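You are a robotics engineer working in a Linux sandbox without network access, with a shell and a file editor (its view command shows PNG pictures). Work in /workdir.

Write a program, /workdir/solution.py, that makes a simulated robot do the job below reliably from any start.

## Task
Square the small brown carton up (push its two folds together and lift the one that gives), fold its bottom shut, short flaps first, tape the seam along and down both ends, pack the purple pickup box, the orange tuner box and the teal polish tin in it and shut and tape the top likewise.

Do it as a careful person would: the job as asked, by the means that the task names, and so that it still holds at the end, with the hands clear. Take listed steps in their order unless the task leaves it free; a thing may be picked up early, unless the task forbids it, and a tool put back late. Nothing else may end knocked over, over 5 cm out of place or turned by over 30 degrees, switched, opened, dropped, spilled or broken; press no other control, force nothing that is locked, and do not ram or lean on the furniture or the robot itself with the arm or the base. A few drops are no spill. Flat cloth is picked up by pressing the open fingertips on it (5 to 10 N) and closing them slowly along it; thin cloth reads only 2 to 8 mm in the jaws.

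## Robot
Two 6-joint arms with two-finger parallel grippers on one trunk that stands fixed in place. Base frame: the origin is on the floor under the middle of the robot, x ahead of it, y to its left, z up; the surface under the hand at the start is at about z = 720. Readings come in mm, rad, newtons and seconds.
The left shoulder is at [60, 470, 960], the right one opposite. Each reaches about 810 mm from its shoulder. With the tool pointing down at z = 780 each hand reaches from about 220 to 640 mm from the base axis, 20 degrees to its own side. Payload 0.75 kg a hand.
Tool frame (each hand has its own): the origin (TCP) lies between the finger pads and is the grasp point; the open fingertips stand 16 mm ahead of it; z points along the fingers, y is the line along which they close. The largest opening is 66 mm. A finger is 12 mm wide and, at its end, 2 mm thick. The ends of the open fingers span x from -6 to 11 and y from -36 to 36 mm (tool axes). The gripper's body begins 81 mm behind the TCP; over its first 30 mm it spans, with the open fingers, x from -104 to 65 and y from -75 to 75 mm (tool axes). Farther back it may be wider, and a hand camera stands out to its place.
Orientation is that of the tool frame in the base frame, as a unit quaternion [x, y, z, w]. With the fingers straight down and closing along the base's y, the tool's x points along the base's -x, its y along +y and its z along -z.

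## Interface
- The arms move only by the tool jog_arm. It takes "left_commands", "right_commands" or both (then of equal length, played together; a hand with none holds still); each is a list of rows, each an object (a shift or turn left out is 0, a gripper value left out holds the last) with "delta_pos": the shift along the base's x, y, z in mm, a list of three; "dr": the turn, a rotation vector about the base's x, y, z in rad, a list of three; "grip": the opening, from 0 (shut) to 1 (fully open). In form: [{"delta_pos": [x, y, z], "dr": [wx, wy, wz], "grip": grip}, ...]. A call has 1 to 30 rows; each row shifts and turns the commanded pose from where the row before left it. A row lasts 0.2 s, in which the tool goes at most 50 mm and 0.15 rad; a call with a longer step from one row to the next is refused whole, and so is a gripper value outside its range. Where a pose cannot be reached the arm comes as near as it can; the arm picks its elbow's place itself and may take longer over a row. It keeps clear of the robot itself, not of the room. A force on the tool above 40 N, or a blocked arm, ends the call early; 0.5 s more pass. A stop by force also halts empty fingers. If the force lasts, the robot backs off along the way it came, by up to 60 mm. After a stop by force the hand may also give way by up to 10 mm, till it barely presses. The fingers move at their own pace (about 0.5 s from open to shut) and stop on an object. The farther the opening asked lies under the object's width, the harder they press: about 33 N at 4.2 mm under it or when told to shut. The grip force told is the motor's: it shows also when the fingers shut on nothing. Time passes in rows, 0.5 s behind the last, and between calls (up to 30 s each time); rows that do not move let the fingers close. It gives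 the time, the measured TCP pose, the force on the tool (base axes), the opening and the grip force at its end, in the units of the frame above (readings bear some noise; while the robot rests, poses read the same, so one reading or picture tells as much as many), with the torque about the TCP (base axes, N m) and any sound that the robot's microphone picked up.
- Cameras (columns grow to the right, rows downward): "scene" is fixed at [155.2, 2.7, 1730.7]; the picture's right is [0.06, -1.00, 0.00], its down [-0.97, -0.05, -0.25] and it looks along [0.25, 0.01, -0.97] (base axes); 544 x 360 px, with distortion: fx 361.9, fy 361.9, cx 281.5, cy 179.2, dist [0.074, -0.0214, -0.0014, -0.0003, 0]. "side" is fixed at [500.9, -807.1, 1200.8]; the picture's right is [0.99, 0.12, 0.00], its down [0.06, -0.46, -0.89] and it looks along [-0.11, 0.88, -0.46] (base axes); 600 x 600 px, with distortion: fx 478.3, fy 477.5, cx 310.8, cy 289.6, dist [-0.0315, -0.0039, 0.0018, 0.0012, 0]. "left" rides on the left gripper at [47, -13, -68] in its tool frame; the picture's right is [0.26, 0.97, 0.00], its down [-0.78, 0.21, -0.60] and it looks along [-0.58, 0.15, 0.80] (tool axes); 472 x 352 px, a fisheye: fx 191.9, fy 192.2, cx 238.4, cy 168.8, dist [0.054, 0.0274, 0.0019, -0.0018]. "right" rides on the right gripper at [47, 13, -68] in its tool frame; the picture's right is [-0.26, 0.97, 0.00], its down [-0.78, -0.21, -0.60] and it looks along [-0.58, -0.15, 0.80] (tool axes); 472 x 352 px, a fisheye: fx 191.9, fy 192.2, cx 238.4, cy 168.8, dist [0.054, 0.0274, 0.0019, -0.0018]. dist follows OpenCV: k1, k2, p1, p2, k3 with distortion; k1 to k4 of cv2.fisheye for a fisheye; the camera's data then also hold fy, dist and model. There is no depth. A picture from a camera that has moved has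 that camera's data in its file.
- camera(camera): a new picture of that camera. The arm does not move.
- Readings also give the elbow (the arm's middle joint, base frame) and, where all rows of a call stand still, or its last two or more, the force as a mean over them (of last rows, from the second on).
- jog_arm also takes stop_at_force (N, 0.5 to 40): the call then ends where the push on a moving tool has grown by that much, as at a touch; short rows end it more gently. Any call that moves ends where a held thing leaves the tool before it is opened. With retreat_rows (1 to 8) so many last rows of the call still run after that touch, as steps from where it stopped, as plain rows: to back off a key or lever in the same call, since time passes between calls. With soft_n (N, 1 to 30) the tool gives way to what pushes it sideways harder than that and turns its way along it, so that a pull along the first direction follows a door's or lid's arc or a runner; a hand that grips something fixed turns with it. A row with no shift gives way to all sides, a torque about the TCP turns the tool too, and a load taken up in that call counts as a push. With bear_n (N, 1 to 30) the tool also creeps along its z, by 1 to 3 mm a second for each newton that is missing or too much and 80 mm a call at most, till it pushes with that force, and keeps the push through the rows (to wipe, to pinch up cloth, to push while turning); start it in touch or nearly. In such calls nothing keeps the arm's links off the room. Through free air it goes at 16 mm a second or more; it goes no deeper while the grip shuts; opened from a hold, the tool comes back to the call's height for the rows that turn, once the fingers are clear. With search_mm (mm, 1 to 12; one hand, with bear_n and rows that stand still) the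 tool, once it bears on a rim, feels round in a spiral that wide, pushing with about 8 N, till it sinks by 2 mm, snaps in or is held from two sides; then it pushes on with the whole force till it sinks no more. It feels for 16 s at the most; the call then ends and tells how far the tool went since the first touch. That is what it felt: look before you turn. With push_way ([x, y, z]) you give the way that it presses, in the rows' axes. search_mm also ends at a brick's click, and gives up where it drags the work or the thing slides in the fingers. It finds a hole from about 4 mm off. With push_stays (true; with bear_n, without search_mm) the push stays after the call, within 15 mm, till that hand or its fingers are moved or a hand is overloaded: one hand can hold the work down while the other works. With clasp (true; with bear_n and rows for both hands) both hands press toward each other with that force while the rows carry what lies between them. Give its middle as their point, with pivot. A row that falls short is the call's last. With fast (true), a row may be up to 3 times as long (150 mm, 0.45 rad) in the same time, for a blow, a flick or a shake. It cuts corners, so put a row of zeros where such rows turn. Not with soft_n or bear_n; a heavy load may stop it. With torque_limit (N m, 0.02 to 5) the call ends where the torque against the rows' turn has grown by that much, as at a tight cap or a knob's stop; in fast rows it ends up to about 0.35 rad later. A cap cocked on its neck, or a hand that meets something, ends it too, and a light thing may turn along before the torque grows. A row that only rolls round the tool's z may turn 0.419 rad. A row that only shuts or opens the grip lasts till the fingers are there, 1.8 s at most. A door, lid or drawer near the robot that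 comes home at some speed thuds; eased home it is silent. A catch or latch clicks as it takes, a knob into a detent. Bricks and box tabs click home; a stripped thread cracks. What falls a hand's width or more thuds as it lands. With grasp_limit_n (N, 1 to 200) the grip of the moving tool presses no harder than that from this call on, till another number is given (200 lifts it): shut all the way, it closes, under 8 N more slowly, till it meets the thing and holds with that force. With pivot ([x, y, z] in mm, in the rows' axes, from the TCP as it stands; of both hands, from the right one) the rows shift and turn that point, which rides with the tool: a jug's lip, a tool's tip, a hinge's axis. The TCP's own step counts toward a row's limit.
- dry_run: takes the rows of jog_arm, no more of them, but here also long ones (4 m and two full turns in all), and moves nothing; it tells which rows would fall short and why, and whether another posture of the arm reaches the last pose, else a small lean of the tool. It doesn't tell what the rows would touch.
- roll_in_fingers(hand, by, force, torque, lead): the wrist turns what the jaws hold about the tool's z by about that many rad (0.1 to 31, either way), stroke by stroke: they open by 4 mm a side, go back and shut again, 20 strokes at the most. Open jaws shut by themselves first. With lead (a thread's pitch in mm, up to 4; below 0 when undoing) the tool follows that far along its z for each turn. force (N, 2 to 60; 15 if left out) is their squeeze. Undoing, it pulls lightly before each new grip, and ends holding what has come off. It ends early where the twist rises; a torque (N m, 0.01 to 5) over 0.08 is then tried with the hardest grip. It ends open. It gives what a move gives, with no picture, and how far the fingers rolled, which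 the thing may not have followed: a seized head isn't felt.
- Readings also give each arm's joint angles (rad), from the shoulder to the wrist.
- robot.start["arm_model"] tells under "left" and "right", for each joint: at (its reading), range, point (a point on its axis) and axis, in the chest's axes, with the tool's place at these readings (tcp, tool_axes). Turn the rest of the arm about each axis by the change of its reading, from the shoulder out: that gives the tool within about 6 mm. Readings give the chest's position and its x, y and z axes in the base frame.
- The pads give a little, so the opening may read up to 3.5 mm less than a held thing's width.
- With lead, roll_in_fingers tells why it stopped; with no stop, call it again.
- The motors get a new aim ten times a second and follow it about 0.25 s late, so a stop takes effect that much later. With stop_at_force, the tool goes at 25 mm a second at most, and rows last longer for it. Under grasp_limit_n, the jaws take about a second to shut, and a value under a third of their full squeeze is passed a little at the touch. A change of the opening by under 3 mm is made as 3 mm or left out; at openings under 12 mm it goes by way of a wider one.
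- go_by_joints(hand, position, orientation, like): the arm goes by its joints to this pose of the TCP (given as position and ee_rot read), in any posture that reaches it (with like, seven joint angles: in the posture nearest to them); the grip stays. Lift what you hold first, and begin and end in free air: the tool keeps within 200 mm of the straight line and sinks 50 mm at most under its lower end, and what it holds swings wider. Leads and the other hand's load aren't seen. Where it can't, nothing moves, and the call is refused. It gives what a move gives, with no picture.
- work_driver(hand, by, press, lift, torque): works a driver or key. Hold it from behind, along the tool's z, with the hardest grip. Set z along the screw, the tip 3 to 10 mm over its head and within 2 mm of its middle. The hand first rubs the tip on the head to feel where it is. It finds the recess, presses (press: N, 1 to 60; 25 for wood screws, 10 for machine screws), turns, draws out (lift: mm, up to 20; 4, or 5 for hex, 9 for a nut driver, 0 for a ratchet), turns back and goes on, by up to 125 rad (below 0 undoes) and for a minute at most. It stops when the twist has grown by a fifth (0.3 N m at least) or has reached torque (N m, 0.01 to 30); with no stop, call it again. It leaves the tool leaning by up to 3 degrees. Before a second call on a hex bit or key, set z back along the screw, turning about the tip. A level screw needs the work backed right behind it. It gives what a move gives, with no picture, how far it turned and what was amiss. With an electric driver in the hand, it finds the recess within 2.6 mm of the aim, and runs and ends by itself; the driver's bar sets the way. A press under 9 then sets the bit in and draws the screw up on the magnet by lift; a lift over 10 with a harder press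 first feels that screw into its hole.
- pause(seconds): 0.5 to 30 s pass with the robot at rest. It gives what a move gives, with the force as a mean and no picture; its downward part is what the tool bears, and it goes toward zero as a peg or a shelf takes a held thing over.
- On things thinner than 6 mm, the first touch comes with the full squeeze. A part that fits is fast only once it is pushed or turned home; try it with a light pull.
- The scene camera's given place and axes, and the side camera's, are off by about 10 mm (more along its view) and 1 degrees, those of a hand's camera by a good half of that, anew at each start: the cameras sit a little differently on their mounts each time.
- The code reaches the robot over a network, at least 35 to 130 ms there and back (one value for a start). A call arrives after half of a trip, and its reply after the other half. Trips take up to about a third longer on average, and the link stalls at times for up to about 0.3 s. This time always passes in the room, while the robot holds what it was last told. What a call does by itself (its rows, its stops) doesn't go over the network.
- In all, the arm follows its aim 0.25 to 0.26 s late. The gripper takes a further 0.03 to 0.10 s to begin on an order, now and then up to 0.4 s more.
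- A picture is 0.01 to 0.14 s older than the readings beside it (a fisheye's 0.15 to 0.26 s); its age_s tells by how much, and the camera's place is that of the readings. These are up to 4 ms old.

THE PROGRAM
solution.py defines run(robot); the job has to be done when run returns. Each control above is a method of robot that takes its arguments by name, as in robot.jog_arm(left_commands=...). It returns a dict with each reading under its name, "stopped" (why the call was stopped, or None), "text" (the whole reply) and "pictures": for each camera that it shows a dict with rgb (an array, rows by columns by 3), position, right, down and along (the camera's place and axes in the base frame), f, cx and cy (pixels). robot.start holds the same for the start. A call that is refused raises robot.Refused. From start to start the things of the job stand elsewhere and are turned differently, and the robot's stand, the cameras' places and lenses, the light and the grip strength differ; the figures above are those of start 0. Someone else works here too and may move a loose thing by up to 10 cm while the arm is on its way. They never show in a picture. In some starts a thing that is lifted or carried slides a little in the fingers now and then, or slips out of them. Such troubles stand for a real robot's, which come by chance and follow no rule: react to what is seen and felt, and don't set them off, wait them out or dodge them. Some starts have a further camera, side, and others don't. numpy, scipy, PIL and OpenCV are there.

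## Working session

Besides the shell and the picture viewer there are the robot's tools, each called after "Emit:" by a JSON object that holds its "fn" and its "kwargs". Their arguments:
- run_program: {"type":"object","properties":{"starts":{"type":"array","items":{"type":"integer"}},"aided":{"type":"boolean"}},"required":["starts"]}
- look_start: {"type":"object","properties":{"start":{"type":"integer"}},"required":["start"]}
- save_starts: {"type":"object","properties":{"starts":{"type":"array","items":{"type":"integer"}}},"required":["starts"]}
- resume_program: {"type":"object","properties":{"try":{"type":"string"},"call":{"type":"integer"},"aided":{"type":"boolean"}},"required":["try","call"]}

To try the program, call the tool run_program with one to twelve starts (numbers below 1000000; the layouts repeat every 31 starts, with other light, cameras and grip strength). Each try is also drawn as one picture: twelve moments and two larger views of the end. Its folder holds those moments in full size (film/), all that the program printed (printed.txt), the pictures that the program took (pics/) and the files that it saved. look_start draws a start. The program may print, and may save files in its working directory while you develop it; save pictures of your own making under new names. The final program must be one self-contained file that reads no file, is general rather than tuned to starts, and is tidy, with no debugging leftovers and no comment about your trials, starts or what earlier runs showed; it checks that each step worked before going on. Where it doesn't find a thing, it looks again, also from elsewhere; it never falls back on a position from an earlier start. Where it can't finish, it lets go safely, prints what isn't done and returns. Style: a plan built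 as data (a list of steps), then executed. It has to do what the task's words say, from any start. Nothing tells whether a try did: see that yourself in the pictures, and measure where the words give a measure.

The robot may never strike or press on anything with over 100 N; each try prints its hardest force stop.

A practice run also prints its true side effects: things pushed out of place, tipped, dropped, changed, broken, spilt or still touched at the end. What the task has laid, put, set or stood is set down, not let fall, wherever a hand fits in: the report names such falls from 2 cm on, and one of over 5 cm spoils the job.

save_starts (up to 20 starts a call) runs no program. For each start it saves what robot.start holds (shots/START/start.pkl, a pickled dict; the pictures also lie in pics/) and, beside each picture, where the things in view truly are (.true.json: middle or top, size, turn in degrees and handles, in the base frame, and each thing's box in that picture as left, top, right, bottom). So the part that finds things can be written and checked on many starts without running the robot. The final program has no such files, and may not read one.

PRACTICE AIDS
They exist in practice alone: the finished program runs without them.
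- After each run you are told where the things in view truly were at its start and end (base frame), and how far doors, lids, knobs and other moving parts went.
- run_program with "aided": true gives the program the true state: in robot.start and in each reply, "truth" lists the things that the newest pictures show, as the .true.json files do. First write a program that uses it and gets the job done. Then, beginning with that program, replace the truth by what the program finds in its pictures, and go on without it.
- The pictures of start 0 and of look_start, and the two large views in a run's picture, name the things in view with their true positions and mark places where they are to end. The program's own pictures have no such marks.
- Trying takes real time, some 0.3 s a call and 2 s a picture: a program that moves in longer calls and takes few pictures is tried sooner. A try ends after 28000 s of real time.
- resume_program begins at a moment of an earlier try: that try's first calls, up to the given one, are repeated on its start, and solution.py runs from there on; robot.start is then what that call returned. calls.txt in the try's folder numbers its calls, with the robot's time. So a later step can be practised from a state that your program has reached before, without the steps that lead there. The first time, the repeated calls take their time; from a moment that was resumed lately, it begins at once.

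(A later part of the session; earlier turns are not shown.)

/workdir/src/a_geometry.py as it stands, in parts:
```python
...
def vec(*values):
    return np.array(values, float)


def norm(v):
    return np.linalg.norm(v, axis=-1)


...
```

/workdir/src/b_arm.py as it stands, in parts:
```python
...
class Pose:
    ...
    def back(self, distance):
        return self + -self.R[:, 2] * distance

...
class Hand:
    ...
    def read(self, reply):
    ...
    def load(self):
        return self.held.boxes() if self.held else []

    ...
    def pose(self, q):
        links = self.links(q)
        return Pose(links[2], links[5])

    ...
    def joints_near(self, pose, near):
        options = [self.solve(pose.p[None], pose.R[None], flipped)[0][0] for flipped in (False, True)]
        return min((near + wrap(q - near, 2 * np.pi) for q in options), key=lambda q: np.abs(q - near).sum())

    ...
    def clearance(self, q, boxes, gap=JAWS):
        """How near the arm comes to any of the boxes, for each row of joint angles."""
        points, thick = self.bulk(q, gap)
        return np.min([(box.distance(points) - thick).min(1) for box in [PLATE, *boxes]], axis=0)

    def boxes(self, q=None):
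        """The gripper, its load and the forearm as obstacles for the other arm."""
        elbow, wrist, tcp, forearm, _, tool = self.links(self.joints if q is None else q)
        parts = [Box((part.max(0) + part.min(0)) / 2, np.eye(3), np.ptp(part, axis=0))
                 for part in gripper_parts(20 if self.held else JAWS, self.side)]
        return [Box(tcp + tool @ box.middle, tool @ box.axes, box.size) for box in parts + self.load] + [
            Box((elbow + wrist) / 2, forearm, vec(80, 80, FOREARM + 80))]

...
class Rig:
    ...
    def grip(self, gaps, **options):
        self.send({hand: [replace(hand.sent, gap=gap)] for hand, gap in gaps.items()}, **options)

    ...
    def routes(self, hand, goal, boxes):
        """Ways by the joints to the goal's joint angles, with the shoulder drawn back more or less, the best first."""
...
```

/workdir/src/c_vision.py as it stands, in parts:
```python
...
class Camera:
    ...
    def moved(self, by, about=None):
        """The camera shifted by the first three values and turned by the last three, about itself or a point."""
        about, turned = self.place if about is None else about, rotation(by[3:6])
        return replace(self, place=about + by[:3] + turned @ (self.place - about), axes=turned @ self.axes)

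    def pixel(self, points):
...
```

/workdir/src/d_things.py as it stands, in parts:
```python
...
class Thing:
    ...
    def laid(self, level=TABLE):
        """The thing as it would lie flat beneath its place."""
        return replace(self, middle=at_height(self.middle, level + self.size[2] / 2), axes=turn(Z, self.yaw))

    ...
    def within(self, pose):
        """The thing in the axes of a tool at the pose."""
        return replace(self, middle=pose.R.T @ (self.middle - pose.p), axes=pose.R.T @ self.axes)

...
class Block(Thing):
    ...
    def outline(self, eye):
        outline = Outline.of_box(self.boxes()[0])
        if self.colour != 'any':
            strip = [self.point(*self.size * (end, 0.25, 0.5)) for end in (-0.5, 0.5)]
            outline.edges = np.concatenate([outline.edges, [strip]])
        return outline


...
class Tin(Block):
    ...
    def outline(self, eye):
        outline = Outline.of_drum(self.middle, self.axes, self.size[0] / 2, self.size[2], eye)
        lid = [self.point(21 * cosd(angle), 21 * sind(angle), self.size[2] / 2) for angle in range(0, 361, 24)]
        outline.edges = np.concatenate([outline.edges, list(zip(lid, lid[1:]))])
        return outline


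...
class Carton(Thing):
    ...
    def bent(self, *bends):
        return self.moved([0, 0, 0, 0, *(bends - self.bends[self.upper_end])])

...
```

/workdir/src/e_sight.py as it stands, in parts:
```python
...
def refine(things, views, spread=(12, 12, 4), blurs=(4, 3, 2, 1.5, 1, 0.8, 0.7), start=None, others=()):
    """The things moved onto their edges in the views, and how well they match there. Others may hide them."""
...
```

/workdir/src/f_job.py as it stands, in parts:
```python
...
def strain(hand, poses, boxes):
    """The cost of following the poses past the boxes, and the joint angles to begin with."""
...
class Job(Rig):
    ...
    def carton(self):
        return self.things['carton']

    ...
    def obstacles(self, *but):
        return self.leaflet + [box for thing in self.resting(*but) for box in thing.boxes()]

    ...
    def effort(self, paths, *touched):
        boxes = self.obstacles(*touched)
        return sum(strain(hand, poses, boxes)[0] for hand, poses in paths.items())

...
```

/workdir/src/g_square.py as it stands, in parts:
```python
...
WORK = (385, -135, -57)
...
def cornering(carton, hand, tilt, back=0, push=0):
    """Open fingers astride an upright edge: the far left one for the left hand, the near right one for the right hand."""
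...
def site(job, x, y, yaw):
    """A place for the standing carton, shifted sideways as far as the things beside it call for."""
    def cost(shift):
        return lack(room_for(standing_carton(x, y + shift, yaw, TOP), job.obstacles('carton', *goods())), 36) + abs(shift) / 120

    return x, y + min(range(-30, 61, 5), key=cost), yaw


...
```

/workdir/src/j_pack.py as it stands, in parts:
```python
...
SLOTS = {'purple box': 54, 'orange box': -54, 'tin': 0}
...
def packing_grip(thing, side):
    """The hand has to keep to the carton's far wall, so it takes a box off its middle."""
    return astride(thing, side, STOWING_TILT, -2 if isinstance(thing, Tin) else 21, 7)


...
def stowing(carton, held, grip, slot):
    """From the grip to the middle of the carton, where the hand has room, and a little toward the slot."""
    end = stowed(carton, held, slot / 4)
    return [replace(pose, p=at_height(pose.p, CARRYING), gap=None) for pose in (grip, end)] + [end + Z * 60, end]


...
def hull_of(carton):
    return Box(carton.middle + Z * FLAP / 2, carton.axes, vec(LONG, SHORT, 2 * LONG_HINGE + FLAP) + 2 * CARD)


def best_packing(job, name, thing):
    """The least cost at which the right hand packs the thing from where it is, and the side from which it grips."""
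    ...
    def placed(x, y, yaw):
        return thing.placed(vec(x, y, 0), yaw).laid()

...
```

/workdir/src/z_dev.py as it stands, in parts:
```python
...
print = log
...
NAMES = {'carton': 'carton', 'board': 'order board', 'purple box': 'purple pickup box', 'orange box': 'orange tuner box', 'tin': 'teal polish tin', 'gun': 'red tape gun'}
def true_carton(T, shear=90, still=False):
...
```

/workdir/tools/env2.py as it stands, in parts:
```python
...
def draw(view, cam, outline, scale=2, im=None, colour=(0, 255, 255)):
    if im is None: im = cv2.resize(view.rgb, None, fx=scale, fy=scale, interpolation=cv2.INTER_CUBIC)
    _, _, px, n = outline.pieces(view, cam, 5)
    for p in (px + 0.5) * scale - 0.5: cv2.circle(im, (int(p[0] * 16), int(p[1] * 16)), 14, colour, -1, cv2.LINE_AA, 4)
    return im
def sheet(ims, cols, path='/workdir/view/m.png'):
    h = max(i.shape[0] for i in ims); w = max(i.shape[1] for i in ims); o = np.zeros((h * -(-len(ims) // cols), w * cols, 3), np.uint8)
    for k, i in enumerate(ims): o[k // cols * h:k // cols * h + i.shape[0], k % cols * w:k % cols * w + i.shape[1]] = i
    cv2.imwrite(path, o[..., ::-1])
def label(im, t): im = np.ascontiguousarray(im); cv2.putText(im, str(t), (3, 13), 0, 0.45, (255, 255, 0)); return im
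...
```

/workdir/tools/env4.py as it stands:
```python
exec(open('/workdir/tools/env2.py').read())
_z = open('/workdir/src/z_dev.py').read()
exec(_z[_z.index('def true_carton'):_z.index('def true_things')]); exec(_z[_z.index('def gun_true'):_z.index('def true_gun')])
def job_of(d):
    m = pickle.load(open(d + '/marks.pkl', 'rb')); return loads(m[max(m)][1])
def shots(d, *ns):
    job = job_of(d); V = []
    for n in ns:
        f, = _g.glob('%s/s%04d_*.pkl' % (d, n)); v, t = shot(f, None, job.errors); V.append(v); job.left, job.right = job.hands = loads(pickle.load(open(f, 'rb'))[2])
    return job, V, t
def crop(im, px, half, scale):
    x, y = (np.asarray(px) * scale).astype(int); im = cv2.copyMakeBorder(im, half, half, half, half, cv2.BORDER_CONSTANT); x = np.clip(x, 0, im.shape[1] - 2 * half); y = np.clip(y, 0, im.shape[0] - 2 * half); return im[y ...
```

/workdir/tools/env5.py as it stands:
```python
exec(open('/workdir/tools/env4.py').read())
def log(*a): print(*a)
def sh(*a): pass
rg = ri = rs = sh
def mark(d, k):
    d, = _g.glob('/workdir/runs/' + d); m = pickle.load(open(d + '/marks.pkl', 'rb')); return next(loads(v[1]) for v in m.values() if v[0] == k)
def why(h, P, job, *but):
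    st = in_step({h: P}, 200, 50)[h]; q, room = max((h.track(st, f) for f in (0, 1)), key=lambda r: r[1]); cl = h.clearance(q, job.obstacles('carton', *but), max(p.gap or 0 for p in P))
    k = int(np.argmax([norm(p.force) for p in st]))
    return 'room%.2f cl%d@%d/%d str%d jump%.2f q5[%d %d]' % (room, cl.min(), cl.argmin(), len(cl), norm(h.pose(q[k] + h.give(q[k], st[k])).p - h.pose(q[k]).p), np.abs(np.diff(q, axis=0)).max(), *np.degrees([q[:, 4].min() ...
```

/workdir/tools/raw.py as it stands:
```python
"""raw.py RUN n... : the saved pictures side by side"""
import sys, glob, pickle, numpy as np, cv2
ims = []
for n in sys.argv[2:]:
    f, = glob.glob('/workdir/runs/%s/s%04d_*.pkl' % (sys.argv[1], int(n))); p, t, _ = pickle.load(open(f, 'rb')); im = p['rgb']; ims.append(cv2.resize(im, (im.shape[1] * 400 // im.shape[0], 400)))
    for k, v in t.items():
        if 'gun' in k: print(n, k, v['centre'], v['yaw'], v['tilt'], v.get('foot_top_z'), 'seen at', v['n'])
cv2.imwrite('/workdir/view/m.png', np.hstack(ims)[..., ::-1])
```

```bash
cd /workdir; cat > /tmp/a.py <<'EOF'
exec(open('/workdir/tools/env5.py').read())
job = mark('083_start61', 11)
c = job.carton; print(c.middle, c.yaw, c.bends)
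x, y, yaw = site(job, *WORK)
def path(carton, hand, tilt):
    stroke = np.clip(yaw - carton.yaw, -30, 30)
    stages = [carton.moved(np.r_[(x, y) - carton.middle[:2], stroke] * share) for share in (0, 0.5, 1)]
    return [cornering(carton, hand, tilt, 50) + Z * 60, cornering(carton, hand, tilt, 34), cornering(carton, hand, tilt, 3),
            *(cornering(stage, hand, tilt, 0, 4) for stage in stages), cornering(stages[-1], hand, tilt, 45)]
for hand in job.hands:
    E = {t: round(job.effort({hand: path(c, hand, t)}, 'carton'), 2) for t in (52, 44, 60, 36)}; print(hand.name, E)
    t = min(E, key=lambda t: round(E[t], 1)); cost, q = strain(hand, path(c, hand, t), job.obstacles('carton'))
    print('q', q, 'from', hand.joints)
    fault, flips, legs = job.routes(hand, q, job.obstacles())[0]; Q = np.concatenate(legs); print(fault, flips, [len(l) for l in legs])
    print(hand.clearance(Q, c.boxes()).round())
    print(np.array([hand.pose(q).p for q in Q]).round()[-12:])
EOF
python3 /tmp/a.py; python3 tools/raw.py 083_start61 731 736 737
```

```text
[ 407.  -189.5  772.2] -55.573296119532046 [[ 2.2 -1.  -0.6  0.8]
 [90.  90.  90.  90. ]]
left {52: np.float64(0.0), 44: np.float64(0.0), 60: np.float64(0.0), 36: np.float64(0.0)}
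q [ 0.7  0.7  1.4  1.1  0.9 -1.7] from [-0.3 -0.5  1.9 -0.   1.6  0.1]
0 False [2, 21, 2]
[266. 266. 266. 272. 280. 290. 299. 304. 307. 306. 305. 303. 301. 297. 280. 249. 216. 184. 151. 118.  87.  59.  39.  39.  39.]
[[ 467.  254. 1015.]
 [ 470.  222. 1003.]
 [ 471.  191.  990.]
 [ 470.  159.  976.]
 [ 466.  128.  962.]
 [ 460.   97.  946.]
 [ 452.   68.  929.]
 [ 441.   39.  912.]
 [ 429.   12.  893.]
 [ 415.  -14.  873.]
 [ 415.  -14.  873.]
 [ 415.  -14.  873.]]
right {52: np.float64(0.0), 44: np.float64(0.0), 60: np.float64(0.0), 36: np.float64(0.0)}
q [-0.2  0.3  2.2  1.1  1.  -2.4] from [-0.3 -0.5  1.9 -0.   1.5  0. ]
0 False [2, 28, 2]
[259. 259. 259. 253. 248. 244. 238. 226. 214. 202. 191. 180. 170. 160. 150. 140. 131. 121. 112. 103.  94.  85.  77.  69.  61.  55.  49.  45.  41.  38.  38.  38.]
[[ 382. -411.  944.]
 [ 384. -404.  937.]
 [ 387. -398.  930.]
 [ 390. -392.  922.]
 [ 392. -387.  914.]
 [ 394. -382.  906.]
 [ 396. -377.  898.]
 [ 397. -373.  890.]
 [ 398. -369.  882.]
 [ 399. -365.  873.]
 [ 399. -365.  873.]
 [ 399. -365.  873.]]
731 red tape gun [368.0, -568.0, 749.0] 4.0 0 [720.0, 778.0] seen at 731
736 red tape gun [368.0, -568.0, 749.0] 4.0 0 [720.0, 778.0] seen at 733
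737 red tape gun [368.0, -568.0, 749.0] 4.0 0 [720.0, 778.0] seen at 733
```

View /workdir/view/m.png

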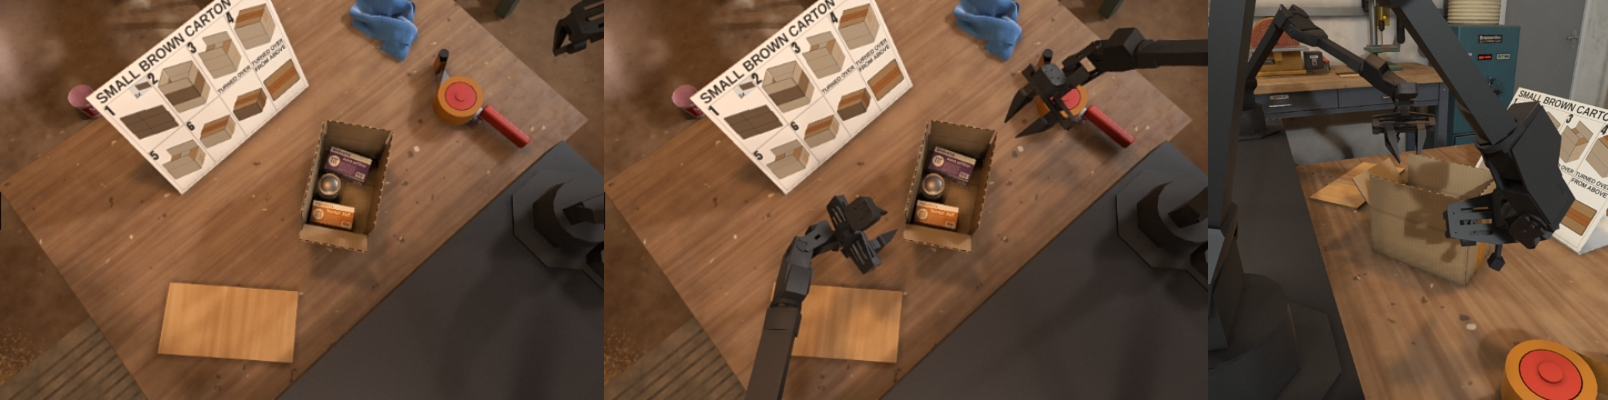

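```bash
cd /workdir; cat > tools/flaps.py <<'EOF'
"""flaps.py RUN [from]: the true bends of the top flaps whenever they change"""
import sys, glob, pickle
for d in sorted(glob.glob('/workdir/runs/' + sys.argv[1])):
    last = None; out = []
    for f in sorted(glob.glob(d + '/s*.pkl')):
        n = int(f.split('/')[-1][1:5])
        if n < int((sys.argv + [0])[2]): continue
        t = pickle.load(open(f, 'rb'))[1]; b = [int(t.get('carton %s top flap' % w, {'now': 99})['now']) for w in ('front', 'right', 'back', 'left')]
        if last is None or max(abs(x - y) for x, y in zip(b, last)) > 3:
            out.append('%d%s' % (n, b)); last = b
        if min(b[1], b[3]) > 40: break
    print(d[-7:], *out)
EOF
python3 tools/flaps.py '083_*' 400 | tr -d ',' | cut -c1-330; grep -E "^[0-9]+ ==" runs/083_start61/log.txt
```

```text
start50 402[0 0 0 0]
start51 414[1 0 0 0] 698[0 59 -1 60]
start54 401[0 0 0 0]
start55 401[1 0 0 0] 680[15 0 0 0] 688[5 0 0 0]
start56 414[0 0 0 0]
start57
start58 400[0 0 0 0] 623[-8 -1 -1 0] 637[5 -1 -1 1] 641[13 -1 -1 1] 649[9 -1 -1 1]
start59 404[1 0 0 0] 671[0 60 0 61]
start60 401[0 0 0 0]
start61 400[0 0 0 0] 609[0 -52 1 0] 639[0 -38 0 0] 747[0 -28 0 0] 768[0 -18 -1 1] 789[1 99 -1 1] 802[1 62 -1 1] 823[1 101 -1 1] 836[1 65 -1 1] 857[4 94 -1 1] 870[1 67 -1 1] 889[1 92 -1 1] 904[1 67 -1 1]
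start62 408[0 0 0 0] 1065[-1 114 -1 99]
start66 403[0 0 0 0] 713[0 67 0 60]
0 == 0 look round and calibrate t0
54 == 1 square the carton up t119
137 == 2 stand it on end t293
160 == 3 fold the short bottom flaps t327
221 == 4 fold the long bottom flaps t438
273 == 5 tape the bottom t538
409 == 6 leave the gun where it was t791
409 == 7 turn the carton over t791
473 == 8 pack the purple box t932
558 == 9 pack the orange box t1057
641 == 10 pack the tin t1163
733 == 11 fold the short top flaps t1286
769 == 12 fold the long top flaps t1372
```

```bash
cd /workdir; awk '$1>=525 && $1<=612' runs/083_start61/log.txt | cut -c1-190; ls runs/083_start61/s0[56]* | cut -d/ -f3 | tr '\n' ' '; python3 tools/raw.py 083_start61 575 607 609 2>/dev/null
```

```text
527  look purple m0.85 n114 err [3 -2 -1]
529  look purple m0.62 n104 err [3 -2 -1]
533 astride r e[-1 -1 3] f[-2 -4 2] o66 in [25 4 7] C [-194 102] z [720.0, 760.0] tilt 0 dy1 C[418 -192] d-54 
534 held r e[-1 -1 3] f[-2 -4 1] o54 in [25 2 7] C [-193 103] z [720.0, 760.0] tilt 0 dy1 C[418 -192] d-54 
538 over r e[0 0 1] f[-2 0 -4] o54 in [21 2 7] C [12 9] z [911.0, 953.0] tilt 1 dy1 C[418 -192] d-54 
542 low r e[1 -1 -1] f[2 2 -5] o54 in [23 2 7] C [14 8] z [739.0, 780.0] tilt 1 dy1 C[418 -192] d-54 
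545 down r e[4 -1 8] f[0 0 -6] o54 in [22 3 8] C [17 12] z [739.0, 781.0] tilt 1 dy1 C[418 -192] d-54 
546 open r e[7 0 13] f[-1 0 -2] o66 in [33 6 23] C [16 12] z [724.0, 768.0] tilt 4 dy1 C[418 -192] d-54 
550 again r e[1 2 1] f[-2 -1 3] o55 in [31 2 13] C [18 11] z [724.0, 768.0] tilt 4 dy-1 C[418 -192] d-54 
551 at end r e[-1 4 0] f[2 2 5] o55 in [31 2 12] C [56 4] z [726.0, 786.0] tilt 21 dy0 C[418 -193] d-54 
552 open r e[-1 4 0] f[0 0 -1] o66 in [34 1 21] C [59 4] z [727.0, 767.0] tilt 0 dy0 C[418 -193] d-54 
557  look carton m0.56 n253 err [0 -2 -1] th0 [5 -1 -1 1] C[414 -193 772] d-54 th86
558  shows [0 0 0.4 0]
558 == 9 pack the orange box t1057
562  look orange m0.69 n69 err [6 -2 -1]
562  spot [385 36 214] (180, 0, 0) 0.01 0.08
567  look orange m0.67 n109 err [6 -2 -1]
569  look orange m0.68 n72 err [7 -2 -1]
572 astride l e[-2 1 0] f[0 0 1] o66 in [3 -3 15] C [-351 178] z [729.0, 774.0] tilt 0 dy-1 C[415 -194] d-54 
573 held l e[-2 2 -1] f[1 1 6] o50 in [3 -3 14] C [-351 178] z [729.0, 774.0] tilt 0 dy1 C[415 -194] d-54 
577 low l e[-2 -1 -1] f[4 -4 -4] o50 in [1 4 13] C [-208 106] z [729.0, 778.0] tilt 2 dy0 C[415 -194] d-54 
580 down l e[1 -1 3] f[-4 5 -2] o50 in [0 3 14] C [-208 106] z [720.0, 767.0] tilt 2 dy0 C[415 -194] d-54 
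581 open l e[1 -2 3] f[2 -2 0] o66 in [0 4 14] C [-208 106] z [720.0, 765.0] tilt 0 dy0 C[415 -194] d-54 
587  look orange m0.72 n42 err [3 -1 0]
592  look orange m0.17 n107 err [-67 30 -2]
592 pack the orange box: the orange box has moved
592 TROUBLE [('pack', 2391), ('pick', 2282), ('check', 1332)] [(546, 'purple pickup box'), (589, 'orange tuner box')]
597  l e[7 -9 10] f[1 0 2] r e[-1 0 -11] f[-2 -2 1] C[415 -194 772] d-54 th87
602  look carton m0.56 n252 err [0 -2 -1] th0 [5 -1 -1 2] C[414 -194 772] d-54 th86
606  look orange m0.69 n32 err [2 -2 0]
611  look orange m0.80 n88 err [2 -2 0]
s0500_scene.pkl s0501_side.pkl s0502_left.pkl s0504_left.pkl s0519_scene.pkl s0520_side.pkl s0521_scene.pkl s0522_side.pkl s0525_scene.pkl s0526_side.pkl s0527_right.pkl s0529_right.pkl s0556_scene.pkl s0557_side.pkl s0558_scene.pkl s0559_scene.pkl s0560_side.pkl s0561_scene.pkl s0562_side.pkl s0565_scene.pkl s0566_side.pkl s0567_left.pkl s0569_left.pkl s0584_scene.pkl s0585_side.pkl s0586_scene.pkl s0587_side.pkl s0590_scene.pkl s0591_side.pkl s0592_right.pkl s0594_scene.pkl s0595_side.pkl s0596_left.pkl s0597_right.pkl s0601_scene.pkl s0602_side.pkl s0603_scene.pkl s0604_side.pkl s0605_scene.pkl s0606_side.pkl s0609_scene.pkl s0610_side.pkl s0611_right.pkl s0613_right.pkl s0639_scene.pkl s0640_side.pkl s0641_scene.pkl s0642_scene.pkl s0643_side.pkl s0644_scene.pkl s0645_side.pkl s0648_scene.pkl s0649_side.pkl s0650_left.pkl s0652_scene.pkl s0653_side.pkl s0654_left.pkl s0655_right.pkl s0658_scene.pkl s0659_side.pkl s0660_scene.pkl s0661_side.pkl s0662_scene.pkl s0663_side.pkl s0666_scene.pkl s0667_side.pkl s0668_left.pkl s0670_scene.pkl s0671_side.pkl s0672_left.pkl s0673_right.pkl s0676_scene.pkl s0677_side.pkl s0678_scene.pkl s0679_side.pkl s0680_scene.pkl s0681_side.pkl s0684_scene.pkl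 s0685_side.pkl s0686_left.pkl s0688_left.pkl 
```

```bash
cd /workdir; cat > /tmp/a.py <<'EOF'
exec(open('/workdir/tools/env5.py').read())
job = mark('083_start61', 9)
_, V, t = shots('/workdir/runs/083_start61', 606)
T = t[NAMES['orange box']]; th = job.things['orange box'] = job.things['orange box'].placed(vec(*T['centre']) + job.shift0, T['yaw']).laid(); print(th.middle, th.yaw, job.carton.middle, job.carton.yaw)
hand = job.right; cost, side = best_packing(job, 'orange box', th); print(cost, side); grip = packing_grip(th, side)
for b in (0, 32, 65): print(b, hand.clearance(hand.joints_near(grip.back(b), hand.joints)[None], [hull_of(job.carton)]))
q = strain(hand, [grip.back(65), grip, *stowing(job.carton, th.within(grip), grip, -54)], job.obstacles('carton', *SLOTS))[1]
fault, flips, legs = job.routes(hand, q, job.obstacles())[0]; Q = np.concatenate(legs); print(fault, flips, [len(l) for l in legs])
print(hand.clearance(Q, job.carton.boxes()).round()); print(hand.clearance(Q, [hull_of(job.carton)]).round())
print(np.array([hand.pose(q).p for q in Q]).round()[-8:])
EOF
python3 /tmp/a.py; python3 tools/raw.py 083_start61 605 609 610 >/dev/null
```

```text
[446.7   5.9 742.5] -141.99999999958575 [ 414.2 -195.6  772.2] -55.48165697112696
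0.7773323270769285 180
0 [4.]
32 [-0.2]
65 [1.8]
0 False [2, 16, 2]
[257. 257. 257. 267. 244. 219. 193. 168. 144. 121.  95.  71.  45.  25.  25.  13.   9.   5.   5.   5.]
[257. 257. 257. 266. 242. 217. 190. 165. 142. 116.  89.  65.  42.  20.  20.   3. -18.   2.   2.   2.]
[[ 522. -235.  957.]
 [ 519. -186.  932.]
 [ 510. -137.  906.]
 [ 494.  -88.  878.]
 [ 471.  -41.  848.]
 [ 442.    3.  817.]
 [ 442.    3.  817.]
 [ 442.    3.  817.]]
```

View /workdir/view/m.png

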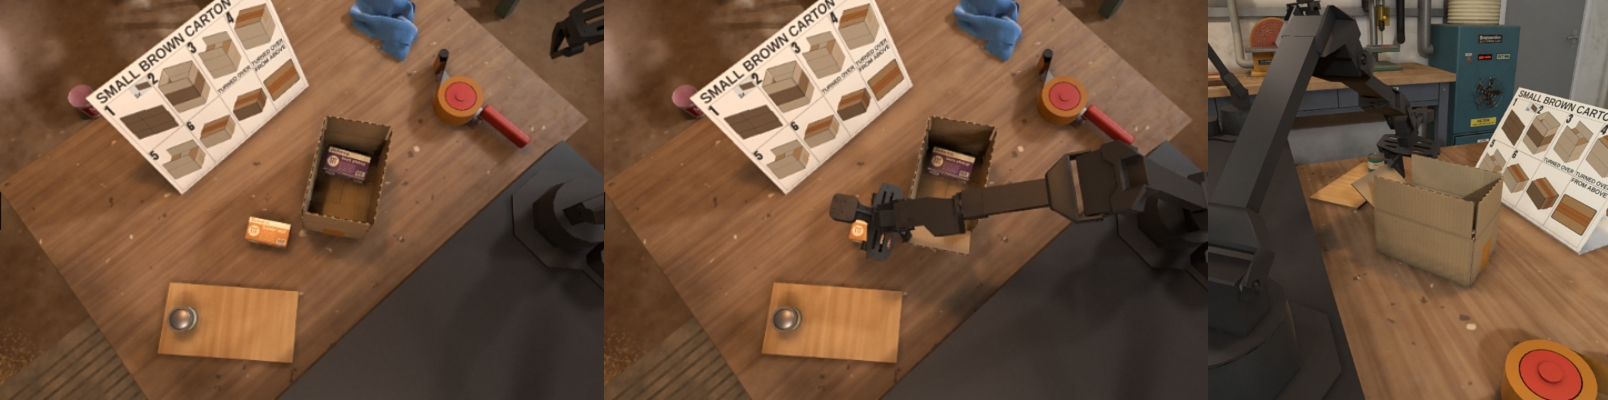

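```bash
cd /workdir; python3 tools/tape2.py 083 | cut -c1-230; cat tools/tape2.py | head -40
```

```text
50@298 <-2,6> <0,-1> w2 w6 <-2,4> t2 t5 t11 t12 <716,-1344> e-6 e-4 e-4 S s12 l12 r12
51@274 <-1,4> <3,-1> w0 w-5 w-4 <0,4> t2 S t5 t7 t9 <4,-1> e-8 e-10 e-9 e-7 S e-8 s10 l12 r12
51@806 <0,0> <3,-3> w-3 S w0 <0,1> t5 t9 t10 t10 <4,-2> e0 e0 S e-1 S s12 l12 r12
54@305 <-3,4> <0,-3> w10 w8 <-4,0> t8 t15 t15 t16 <3,-3> e16 e15 e15 TROUBLE roll_on
54@419 <-4,2> <1,-2> w8 w9 <-4,-3> t5 t12 t14 t16 <2,-3> e11 e8 e7 S TROUBLE move
55@311 <0,0> <3,-2> w7 w9 <1,0> t2 t5 t11 t12 <2,4> e0 e1 e0 S s12 l12 r12
56@270 <-4,4> <-1,-1> w7 w12 <-5,4> t10 t12 t16 t21 <505,-805> S e9 e13 e14 S TROUBLE tape
56@382 TROUBLE check
56@430 TROUBLE send
58@274 <-2,-6> <-4,-3> w6 w8 <0,-3> t3 t9 t12 t12 <3,1> e4 e4 e5 S s12 l12 r12
59@301 <-1,-2> <-2,-4> w1 w4 <-1,1> t1 t10 t14 t15 <492,-813> e12 e14 e14 S s12 l12 r12
59@764 <-1,-1> <-1,-2> w3 S w4 w16 <-2,1> t2 t6 t12 t13 <563,-891> e2 e1 S e3 S s12 l12 r12
60@300 <-2,-1> <-7,1> w5 w4 <-3,3> t2 t8 t11 t10 <2,-4> e-4 e-5 e-5 S e-4 e-6!126 TROUBLE tape
60@429 TROUBLE check
60@480 TROUBLE check
60@531 TROUBLE check
61@304 <0,3> <2,4> w-4 w-4 <2,-1> t-9 t1 t3 t10 <5,-4> e-10 e-9 e-7 S s12 l12 r12
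62@265 <2,1> <-2,1> w2 w8 <1,2> t-1 t4 t8 t7 <1,3> e-4 e-2 e-2 e-3 S s8 l12 r12 TROUBLE tape
62@400 <2357,-3536> <-2,2> w5 w11 <1,0> t3 t8 t13 t5 <397,-505> e-1 e-5 e-6 e-6 S s9 l12 r12 TROUBLE tape
62@536 <1486,-1668> <-2,2> w8 w9 <0,-2> t-5 t-1 t1 t2 <623,-750> e2 e-3 e-9 e-9 S e-10!125 s9 l12 r12 TROUBLE tape
62@671 <3087,-3494> <-2,-1> w9 w11 <0,-2> t-2 t-1 t5 t2 <386,-387> e-3 e-5 e-12 S s10 l12 r12
62@1202 <2,-1> <-3,2> w10 S w13 <2,0> t4 t6 t13 t10 <482,-514> e2 e3 S e2 S s12 l12 r12
66@296 <1,2> <0,0> w1 w1 <0,5> t3 t7 t5 t3 <3,3> e-8 e-12 e-9 e-10 S s12 l12 r12
66@856 <-1,6> <1,1> S w-2 S w1 <-1,5> t-1 t5 t10 t10 <3,-1> e2 e0 S e1 S s12 l12 r12
"""one line per taping pass: true lateral offsets and heights at key stages"""
import re, sys, glob
for d in sorted(glob.glob('/workdir/runs/%s_start*' % sys.argv[1])):
    L = open(d + '/log.txt').read().split('\n'); out = None
    for l in L:
        if ' grasped ' in l and 'R[' in l:
            if out: print(*out)
            out = [d[-7:].split('t')[-1] + '@' + l.split()[0]]
        if out is None: continue
        m = re.search(r'roller err \[(\S+) (\S+) (\S+)\]', l)
        if m: out.append('<%s,%s>' % (m[1], m[3]))
        m = re.match(r'\d+ \((-?\d+) (-?\d+)[^)]*\) R\[(\S+) (\S+) (\S+)\].* e\[(\S+) (\S+) (\S+)\] f\[(\S+) (\S+) (\S+)\]', l)
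        if m:
            a, h = int(m[1]), int(m[2])
            if a == -120 and '8 0' in l: out.append('w' + m[4])
            elif h == 11 and '0 5 2)' in l: out.append('L%s(%s,%s)' % (m[4], m[3], m[8]))
            elif h == 11 and a in (-12, 40, 88, 108) and '0 0 5' not in l: out.append('t' + m[4])
            elif a == 120 and h < 0 and ' -8 ' in l: out.append('e%s' % m[4] + ('' if abs(int(m[3]) - 120) < 4 else '!' + m[3]))
        if 'snap' in l: out.append('S')
        if 'stripe' in l: v = [int(x) for x in re.findall(r'-?\d+', l.split('[')[1])]; out.append('%s%d' % (l.split()[2][0], sum(x > 15 for x in v)))
        if 'TROUBLE' in l: out.append('TROUBLE ' + re.findall(r"'(\w+)'", l.split(')]')[0])[-1]); print(*out); out = None
        if '== ' in l and out: print(*out); out = None
    if out: print(*out)
```

```bash
cd /workdir; awk '/== 5/,0' runs/083_start60/log.txt | head -100 | cut -c1-170 | sed -n 8,90p
```

```text
301 raised R[-458 -280 -158] L25 t25 y-51 in [9 1 -1] [0 -3 0] e[-1 1 -1] f[3 -1 0] o22 C[380 -144] d-47 [51 0]
303 ready R[-186 -15 38] L-12 t4 y-5 in [8 -1 0] [-4 -4 -1] e[1 -1 -6] f[-3 5 -2] o22 C[381 -144] d-47 [51 51]
308  look carton m0.45 n419 err [-1 1 0] th0 [0 4 -2 -9] C[381 -144 841] d-47 th87 B[51 89 51 89]
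312 held (0, 42) l e[-1 0 1] f[2 -5 26] C[381 -143 841] d-47 th87
315 (-150 22 -15) R[-144 -10 17] L-16 t4 y-2 in [8 -1 -1] [-1 -4 0] e[1 3 2] f[2 -2 -5] o22 C[381 -143] d-47 
319  look carton m0.58 n220 err [-1 2 0] th0 [0 0 0 0] C[381 -143 841] d-47 th87
321  look gun m2.50 n0 roller err [-2 2 -1] [1 0 1]
324  look gun m0.73 n0 roller err [-7 0 1] [0 0 1]
326 (-140 -56 -15) R[-135 3 -62] L-17 t0 y0 in [9 -2 -1] [0 -4 -1] e[1 1 1] f[0 0 -3] o22 C[381 -143] d-47 
327 (-120 -56 -15 4 0 2) R[-119 8 -64] L-17 t0 y3 in [9 -3 -1] [-1 -4 4] e[-8 -1 -2] f[-8 3 -5] o23 C[381 -143] d-47 
328 (-120 -56 -15 8 0 5) R[-119 5 -66] L-16 t1 y3 in [10 -3 -1] [-6 -7 11] e[-5 0 -1] f[-9 1 -3] o25 C[381 -143] d-47 
329  ! heard: rip, rip
329 (-120 -4 -15 8 0 9) R[-121 4 -18] L-15 t2 y0 in [11 -2 -1] [-9 -8 14] e[2 1 0] f[-7 1 -8] o26 C[381 -143] d-47 
330 (-120 -4 -14 0 0 2) R[-123 14 -18] L-14 t-3 y1 in [13 -1 1] [0 -1 1] e[-1 1 0] f[-1 3 -4] o22 C[381 -143] d-47 
331 (-135 24 -14) R[-136 11 9] L-14 t-3 y0 in [14 -1 1] [-1 -1 1] e[0 1 0] f[1 -4 -6] o22 C[381 -143] d-47 
333  look gun m2.82 n0 roller err [-3 1 3] [0 -1 0]
334 (-85 24 -6 0 0 3) R[-83 4 20] L-7 t0 y-2 in [13 0 2] [-2 -1 1] e[0 0 -1] f[-2 4 -3] o22 C[381 -143] d-47 
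335  ! heard: rip
335 (-85 11 -6 0 5 4) R[-82 4 11] L-7 t0 y-5 in [13 -1 2] [-4 -2 0] e[-1 2 2] f[-2 0 7] o22 C[381 -143] d-48 
336  ! heard: rip
336 (-60 11 0 1 5 7) R[-53 4 11] L-2 t1 y-2 in [13 -1 2] [-2 -2 0] e[2 -1 1] f[-2 2 3] o22 C[381 -143] d-48 
337  ! heard: rip
337 (-12 11 0 1 5 7) R[-2 2 11] L-2 t1 y-3 in [13 -1 2] [-3 -2 0] e[3 -3 1] f[-1 2 3] o22 C[381 -143] d-48 
338 (-12 11 0 0 5 7) R[-3 4 12] L-2 t1 y-1 in [12 0 2] [-1 -2 -1] e[4 -2 2] f[1 1 3] o22 C[381 -143] d-48 
346 held (-55, 60, -45) l e[1 3 2] f[4 -4 25] o0 C[378 -140 841] d-49 th87
347  ! heard: rip, rip
347 (40 11 10 1 6 8) R[43 8 11] L8 t1 y-3 in [12 0 2] [-1 -2 0] e[-1 2 1] f[-3 -2 4] o22 C[378 -140] d-49 
348  ! heard: rip, rip
348 (70 11 28 2 6 9) R[78 9 11] L25 t0 y-2 in [11 2 2] [-1 -2 0] e[1 1 2] f[-3 -1 5] o22 C[378 -140] d-49 
349  ! heard: rip
349 (88 11 45 1 6 11) R[86 11 10] L44 t0 y-1 in [11 2 1] [-1 -2 2] e[-2 0 0] f[-3 -2 2] o22 C[378 -140] d-49 
350 (108 11 53 1 6 12) R[104 10 10] L53 t0 y-1 in [11 2 1] [-1 -2 4] e[-4 0 -1] f[-5 -1 3] o22 C[378 -140] d-49 
351 (120 13 53 0 1 12) R[115 8 12] L53 t2 y-2 in [12 3 2] [-1 -2 0] e[0 1 -3] f[-4 -3 -4] o22 C[378 -140] d-49 
352 (144 8 53 0 0 4) R[134 -1 14] L55 t2 y-2 in [12 4 2] [0 -3 0] e[-2 2 1] f[-5 -3 -5] o22 C[378 -140] d-49 
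354  look gun m1.48 n0 roller err [2 0 -4] [2 0 0]
356 (144 -16 53 0 0 -1) R[138 -5 -11] L54 t2 y-2 in [11 3 1] [0 -2 0] e[0 0 1] f[-4 -2 -5] o22 C[378 -140] d-49 
357 (116 -16 54 0 0 1) R[122 -6 -19] L54 t2 y-3 in [12 3 2] [-1 -2 -1] e[11 -1 -6] f[7 3 -5] o22 C[378 -140] d-49 
358  ! heard: rip
358 (120 -16 54 -3 0 3) R[123 -4 -19] L53 t3 y-4 in [12 4 2] [2 -3 -6] e[7 0 -4] f[5 0 -2] o23 C[379 -140] d-49 
359 (120 -16 54 -4 0 3) R[122 -3 -20] L53 t2 y-3 in [13 4 3] [5 -4 -8] e[5 2 -3] f[8 2 -4] o24 C[379 -140] d-49 
360 (120 -16 54 -8 0 7) R[122 -4 -20] L53 t1 y1 in [13 4 2] [10 -7 -12] e[3 3 -2] f[8 1 -2] o25 C[379 -140] d-49 
361  ! heard: rip
361 (120 -35 54 -8 1 11) R[122 -5 -38] L53 t1 y3 in [13 4 1] [11 -8 -13] e[0 1 2] f[9 -1 -2] o26 C[379 -140] d-49 
362  ! heard: rip
362 (120 -62 48 -8 1 13) R[121 -5 -67] L47 t2 y3 in [12 4 2] [11 -8 -13] e[-2 0 -1] f[12 4 -4] o26 C[379 -140] d-49 
363  ! heard: snap
363 (120 -62 41 -7 0 12) R[123 -4 -66] L40 t2 y2 in [13 4 2] [11 -8 -14] e[-1 1 0] f[12 3 -5] o26 C[379 -140] d-49 
364 (120 -61 34 -7 0 12) R[126 -6 -60] L34 t2 y2 in [12 3 2] [12 -8 -14] e[1 0 5] f[12 3 -2] o26 C[379 -140] d-49 
365 (123 -60 26 -6 0 10) R[129 -7 -53] L26 t3 y0 in [13 3 2] [11 -9 -13] e[1 2 11] f[12 3 0] o26 C[379 -140] d-49 
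366 (160 -50 25) R[181 -12 -58] L18 t1 y4 in [13 2 2] [6 -4 -7] e[-2 -3 0] f[-3 -2 -4] o23 C[379 -140] d-49 
367 (160 60 20) R[183 -10 52] L13 t1 y4 in [13 2 3] [6 -4 -7] e[0 -1 -3] f[0 1 -6] o23 C[379 -140] d-49 
374 over home R[-399 -162 -157] L26 t27 y-45 in [18 1 4] [2 -6 -1] e[2 0 0] f[2 -1 6] o22 C[378 -141] d-49 
378 down R[-415 -142 -147] L88 t57 y-1 in [13 2 0] [0 -40 1] e[-1 -1 -1] f[3 -2 0] o22 C[378 -141] d-49 
388  look gun m0.74 n162 err [-3 4 1]
390  look carton m0.55 n303 err [-1 3 0] th0 [-39 -4 39 86] C[378 -141 841] d-49 th87 B[90 90 0 0]
390 tape the bottom: the tape does not hold the seam and both ends
390 TROUBLE [('tape', 2149)] 
395  l e[-5 -6 -2] f[1 1 0] r e[-4 1 0] f[0 0 -1] C[378 -141 841] d-49 th87 B[90 90 0 0]
398  look carton m0.54 n306 err [-1 2 0] th0 [-39 -4 39 89] C[378 -141 841] d-49 th87 B[90 90 0 0]
402  look carton m0.58 n233 err [-1 2 0] th0 [-39 -2 -51 -3] C[378 -141 841] d-49 th87
405 near l e[-1 0 -1] f[-2 2 1] o40 r e[3 1 -1] f[-2 -1 2] o39 C[379 -139 841] d-48 th87
406 shoved l e[-1 -2 1] f[-3 6 1] o41 r e[2 5 0] f[-1 -4 0] o39 C[386 -144 841] d-47 th87
412  look carton m0.50 n304 err [-1 2 0] th0 [-38 -5 39 77] C[384 -143 841] d-47 th87 B[90 90 0 0]
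418  look gun m0.74 n163 err [-3 4 1]
429 grasped 0 -1/60 R[-406 -160 -145] L90 t57 y0 in [8 2 -4] [1 -42 0] e[3 -3 4] f[-1 1 0] o22 C[384 -143] d-47 
432 raised R[-399 -167 -156] L27 t28 y-44 in [14 1 -3] [-1 -7 -1] e[1 0 1] f[-2 3 3] o22 C[384 -143] d-47 
435 ready R[-182 -22 30] L-12 t7 y-4 in [14 0 -3] [-3 -7 -1] e[2 0 -9] f[-3 5 -3] o22 C[384 -143] d-47 
440  look carton m0.39 n420 err [-1 2 0] th0 [-39 -3 -52 -11] C[384 -143 841] d-47 th87
440 tape the bottom: the carton has moved
440 TROUBLE [('tape', 2143), ('tape_first_half', 2081), ('hold_down', 2034), ('check', 1332)] 
445  l e[-4 0 -17] f[-2 3 0] r e[2 1 -8] f[3 1 -4] o22 C[384 -143 841] d-47 th87
453 over home R[-389 -174 -156] L26 t27 y-45 in [14 1 -3] [-1 -6 0] e[-1 -1 -1] f[3 -4 -4] o22 C[384 -143] d-47 
458 down R[-401 -160 -145] L90 t57 y0 in [7 2 -4] [0 -41 1] e[-2 1 1] f[-1 -2 20] o22 C[384 -143] d-47 
464  look carton m0.53 n293 err [-1 3 0] th0 [-39 -4 40 86] C[384 -143 841] d-47 th87 B[90 90 0 0]
470  look gun m0.74 n165 err [-2 4 0]
480 grasped 0 -1/60 R[-400 -160 -145] L90 t57 y0 in [3 2 0] [1 -41 0] e[0 0 0] f[0 0 0] o22 C[384 -143] d-47 
483 raised R[-381 -173 -156] L22 t23 y-46 in [6 1 0] [-1 -3 0] e[0 0 -1] f[-1 0 -5] o22 C[384 -143] d-47 
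486 ready R[-184 -5 41] L-12 t3 y-2 in [6 -1 -2] [-2 -2 0] e[1 1 -3] f[-4 4 -3] o22 C[384 -143] d-47 
491  look carton m0.38 n427 err [-1 3 0] th0 [-39 -4 -51 -4] C[384 -143 841] d-47 th87
491 tape the bottom: the carton has moved
491 TROUBLE [('tape', 2143), ('tape_first_half', 2081), ('hold_down', 2034), ('check', 1332)] 
496  l e[-2 -2 -19] f[-2 3 0] r e[4 0 -4] f[4 0 -3] o22 C[384 -143 841] d-47 th87
504 over home R[-375 -181 -154] L21 t23 y-46 in [6 1 0] [-1 -2 0] e[-1 -1 0] f[3 -2 -4] o22 C[384 -143] d-47 
```

```bash
cd /workdir; awk '$1>=345 && $1<=400' runs/083_start56/log.txt | grep -v heard | cut -c1-150 | head -20; cat > /tmp/a.py <<'EOF'
exec(open('/workdir/tools/env5.py').read())
ims = []
for d, n in (('083_start60', 389), ('083_start56', int(sys.argv[1]))):
    job, V, t = shots('/workdir/runs/' + d, n, n + 1); c = true_carton(t, still=True); c.middle = c.middle + job.shift0
    for b in ((90, 90, 90, 90), (52, 87, 52, 87)):
        (f,), r = refine([c.bent(*b)], V, c.spread); print(d, b, f.bends[1], 'm%.2f n%d s%.1f' % (r.match, r.count, r.score))
        for v in V:
            k = 200 / (150 * v.camera.focal[0] / norm(c.middle - v.camera.place)); ims.append(crop(draw(v, v.camera, f.outline(v.camera.place), k), v.camera.pixel(c.middle), 200, k))
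sheet(ims, 4)
EOF
ls runs/083_start56/s03[4-6]*
```

```text
345 over home R[-457 -126 -157] L19 t27 y-31 in [17 2 2] [0 -6 0] e[1 -1 1] f[4 -2 7] o22 C[383 -145] d-48 
349 down R[-450 -126 -145] L90 t57 y0 in [15 0 -2] [-1 -41 2] e[0 -1 -1] f[5 -5 14] o22 C[383 -145] d-48 [90 0]
359  look gun m0.80 n123 err [-9 3 -1]
360  look carton m0.57 n114 err [0 4 -1] th0 [-36 -2 36 83] C[383 -145 841] d-48 th87 B[90 90 0 0]
360 tape the bottom: the tape does not hold the seam and both ends
360 TROUBLE [('tape', 2149)] 
364  l e[-5 0 -7] f[1 -1 1] r e[-1 0 2] f[1 0 -1] C[383 -145 841] d-48 th87 B[90 90 0 0]
366  look carton m0.57 n116 err [-1 4 -1] th0 [-36 0 35 78] C[383 -145 841] d-48 th87 B[90 90 0 0]
372  look gun m0.81 n124 err [-9 3 -1]
382 grasped 0 1/60 R[-451 -127 -145] L90 t57 y0 in [6 0 0] [-1 -41 0] e[2 0 0] f[-1 2 1] o22 C[383 -145] d-48 [90 0]
385 raised R[-435 -146 -160] L15 t23 y-33 in [9 3 5] [2 -3 0] e[2 -1 -1] f[-2 3 -6] o22 C[383 -145] d-48 
388 ready R[-180 -17 38] L-10 t3 y-4 in [12 -5 2] [-4 -2 1] e[3 -3 -1] f[-3 3 -3] o22 C[383 -145] d-48 
392  look carton m0.33 n239 err [1 3 -1] th1 [-38 3 -53 -10] C[383 -145 841] d-48 th87
392 tape the bottom: the carton has moved
392 TROUBLE [('tape', 2143), ('tape_first_half', 2081), ('hold_down', 2034), ('check', 1332)] 
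396  l e[-2 -1 -18] f[-2 4 0] r e[0 1 0] f[3 1 -4] o22 C[383 -145 841] d-48 th87
runs/083_start56/s0354_scene.pkl
runs/083_start56/s0356_right.pkl
runs/083_start56/s0358_scene.pkl
runs/083_start56/s0359_right.pkl
runs/083_start56/s0360_scene.pkl
runs/083_start56/s0362_scene.pkl
runs/083_start56/s0363_left.pkl
runs/083_start56/s0364_right.pkl
runs/083_start56/s0366_scene.pkl
runs/083_start56/s0367_scene.pkl
runs/083_start56/s0369_right.pkl
```

```bash
cd /workdir; cat > /tmp/a.py <<'EOF'
exec(open('/workdir/tools/env5.py').read())
ims = []
for d, ns in (('083_start60', (389, 390)), ('083_start56', (360,))):
    job, V, t = shots('/workdir/runs/' + d, *ns); c = true_carton(t, still=True); c.middle = c.middle + job.shift0
    for b in ((90, 90, 90, 90), (52, 87, 52, 87)):
        (f,), r = refine([c.bent(*b)], V, c.spread); print(d, b, f.bends[1], 'm%.2f n%d s%.1f' % (r.match, r.count, r.score))
        for v in V:
            k = 200 / (150 * v.camera.focal[0] / norm(c.middle - v.camera.place)); ims.append(crop(draw(v, v.camera, f.outline(v.camera.place), k), v.camera.pixel(c.middle), 200, k))
sheet(ims, 3)
EOF
python3 /tmp/a.py
```

```text
083_start60 (90, 90, 90, 90) [90. 90. 90. 90.] m0.56 n211 s85.5
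083_start60 (52, 87, 52, 87) [51.7 87.6 39.  76.9] m0.53 n312 s93.1
083_start56 (90, 90, 90, 90) [90. 90. 90. 90.] m0.58 n71 s34.0
083_start56 (52, 87, 52, 87) [54.3 86.4 35.4 82.3] m0.55 n115 s38.8
```

View /workdir/view/m.png

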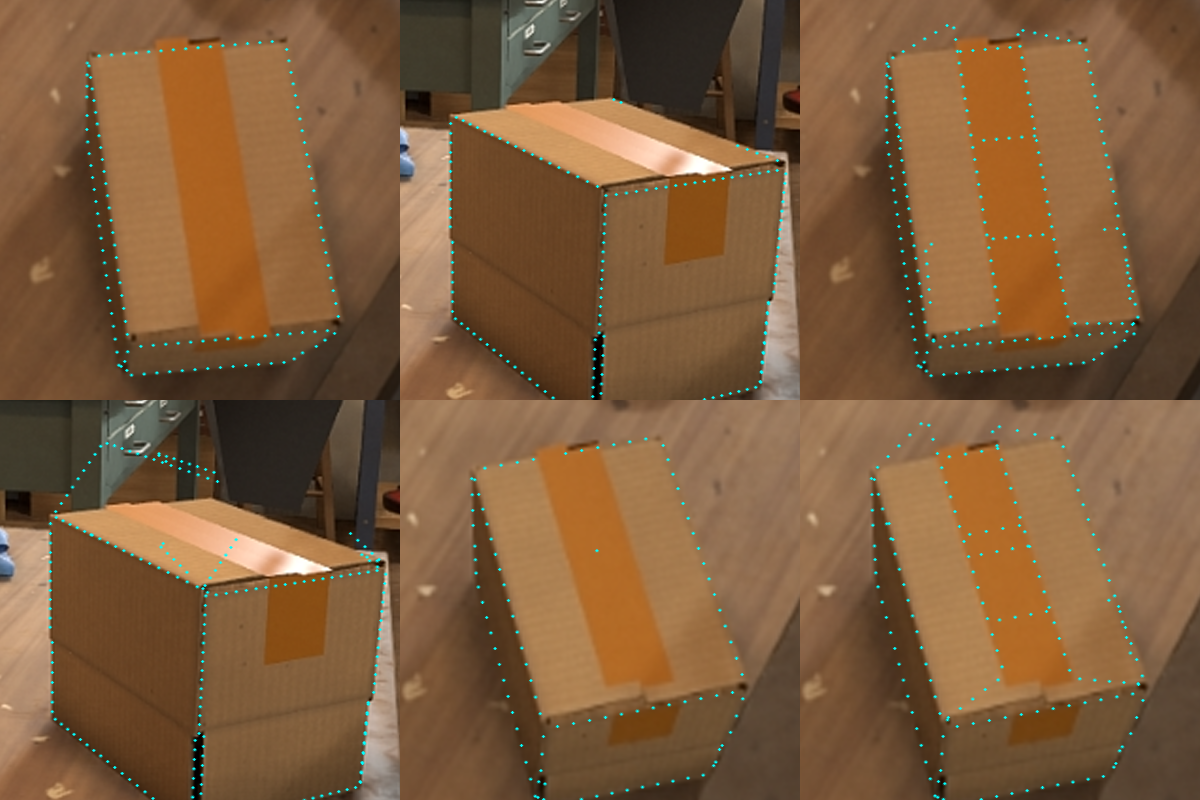

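```bash
cd /workdir; grep -E "stripe" runs/083_start62/log.txt | cut -c1-120; cat > tools/tops.py <<'EOF'
"""tops.py RUN:n ... : crops round the carton"""
exec(open('/workdir/tools/env5.py').read())
ims = []
for a in sys.argv[1:]:
    d, n = a.split(':'); d, = _g.glob('/workdir/runs/' + d); job, (v,), t = shots(d, int(n))
    try: c = true_carton(t, still=True)
    except Exception: c = job.carton
    k = 160 / (140 * v.camera.focal[0] / norm(c.middle - v.camera.place)); ims.append(label(crop(cv2.resize(v.rgb, None, fx=k, fy=k, interpolation=cv2.INTER_CUBIC), v.camera.pixel(c.middle + Z * 30), 160, k), a[-9:]))
sheet(ims, min(len(ims), 5))
EOF
python3 tools/tops.py $(grep "stripe scene" runs/083_start62/log.txt | awk '{print "083_start62:"$1}')
```

```text
359  stripe scene [41 36 30 25 22 18 15 12 12 15 19 25]
362  stripe left [90 91 89 86 89 88 91 89 87 89 90 89]
365  stripe right [79 81 81 81 80 81 80 80 81 81 82 83]
376  stripe scene [41 36 30 27 23 19 15 12 12 15 20 25]
379  stripe left [88 88 87 87 86 86 86 85 88 87 88 89]
382  stripe right [80 82 82 81 81 80 80 81 81 82 82 83]
495  stripe scene [41 34 29 25 21 18 13 12 13 17 21 26]
498  stripe left [91 91 92 89 91 88 90 91 90 88 89 88]
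501  stripe right [80 80 82 81 80 79 79 81 80 82 82 82]
512  stripe scene [42 35 30 26 22 18 14 12 13 16 20 26]
515  stripe left [90 92 90 88 88 87 88 89 90 89 89 87]
518  stripe right [78 81 80 80 79 80 80 79 80 82 81 82]
630  stripe scene [40 34 29 24 21 17 13 12 14 17 22 27]
633  stripe left [89 88 89 89 87 89 88 89 89 87 89 89]
636  stripe right [78 82 82 81 80 82 81 81 81 81 82 82]
647  stripe scene [41 34 29 25 21 17 13 12 14 17 22 27]
650  stripe left [87 87 87 86 89 88 86 88 88 88 88 86]
653  stripe right [80 82 82 81 81 80 80 81 82 83 82 81]
768  stripe scene [39 32 27 23 20 16 14 15 16 20 24 30]
771  stripe left [89 90 89 89 88 90 86 89 88 87 88 88]
774  stripe right [75 80 81 80 79 80 80 81 81 81 81 83]
1294  stripe scene [40 35 31 27 23 20 17 16 17 20 23 28]
1298  stripe left [88 87 87 88 84 88 87 88 88 88 90 92]
1301  stripe right [76 82 82 81 84 83 84 84 83 84 84 85]
```

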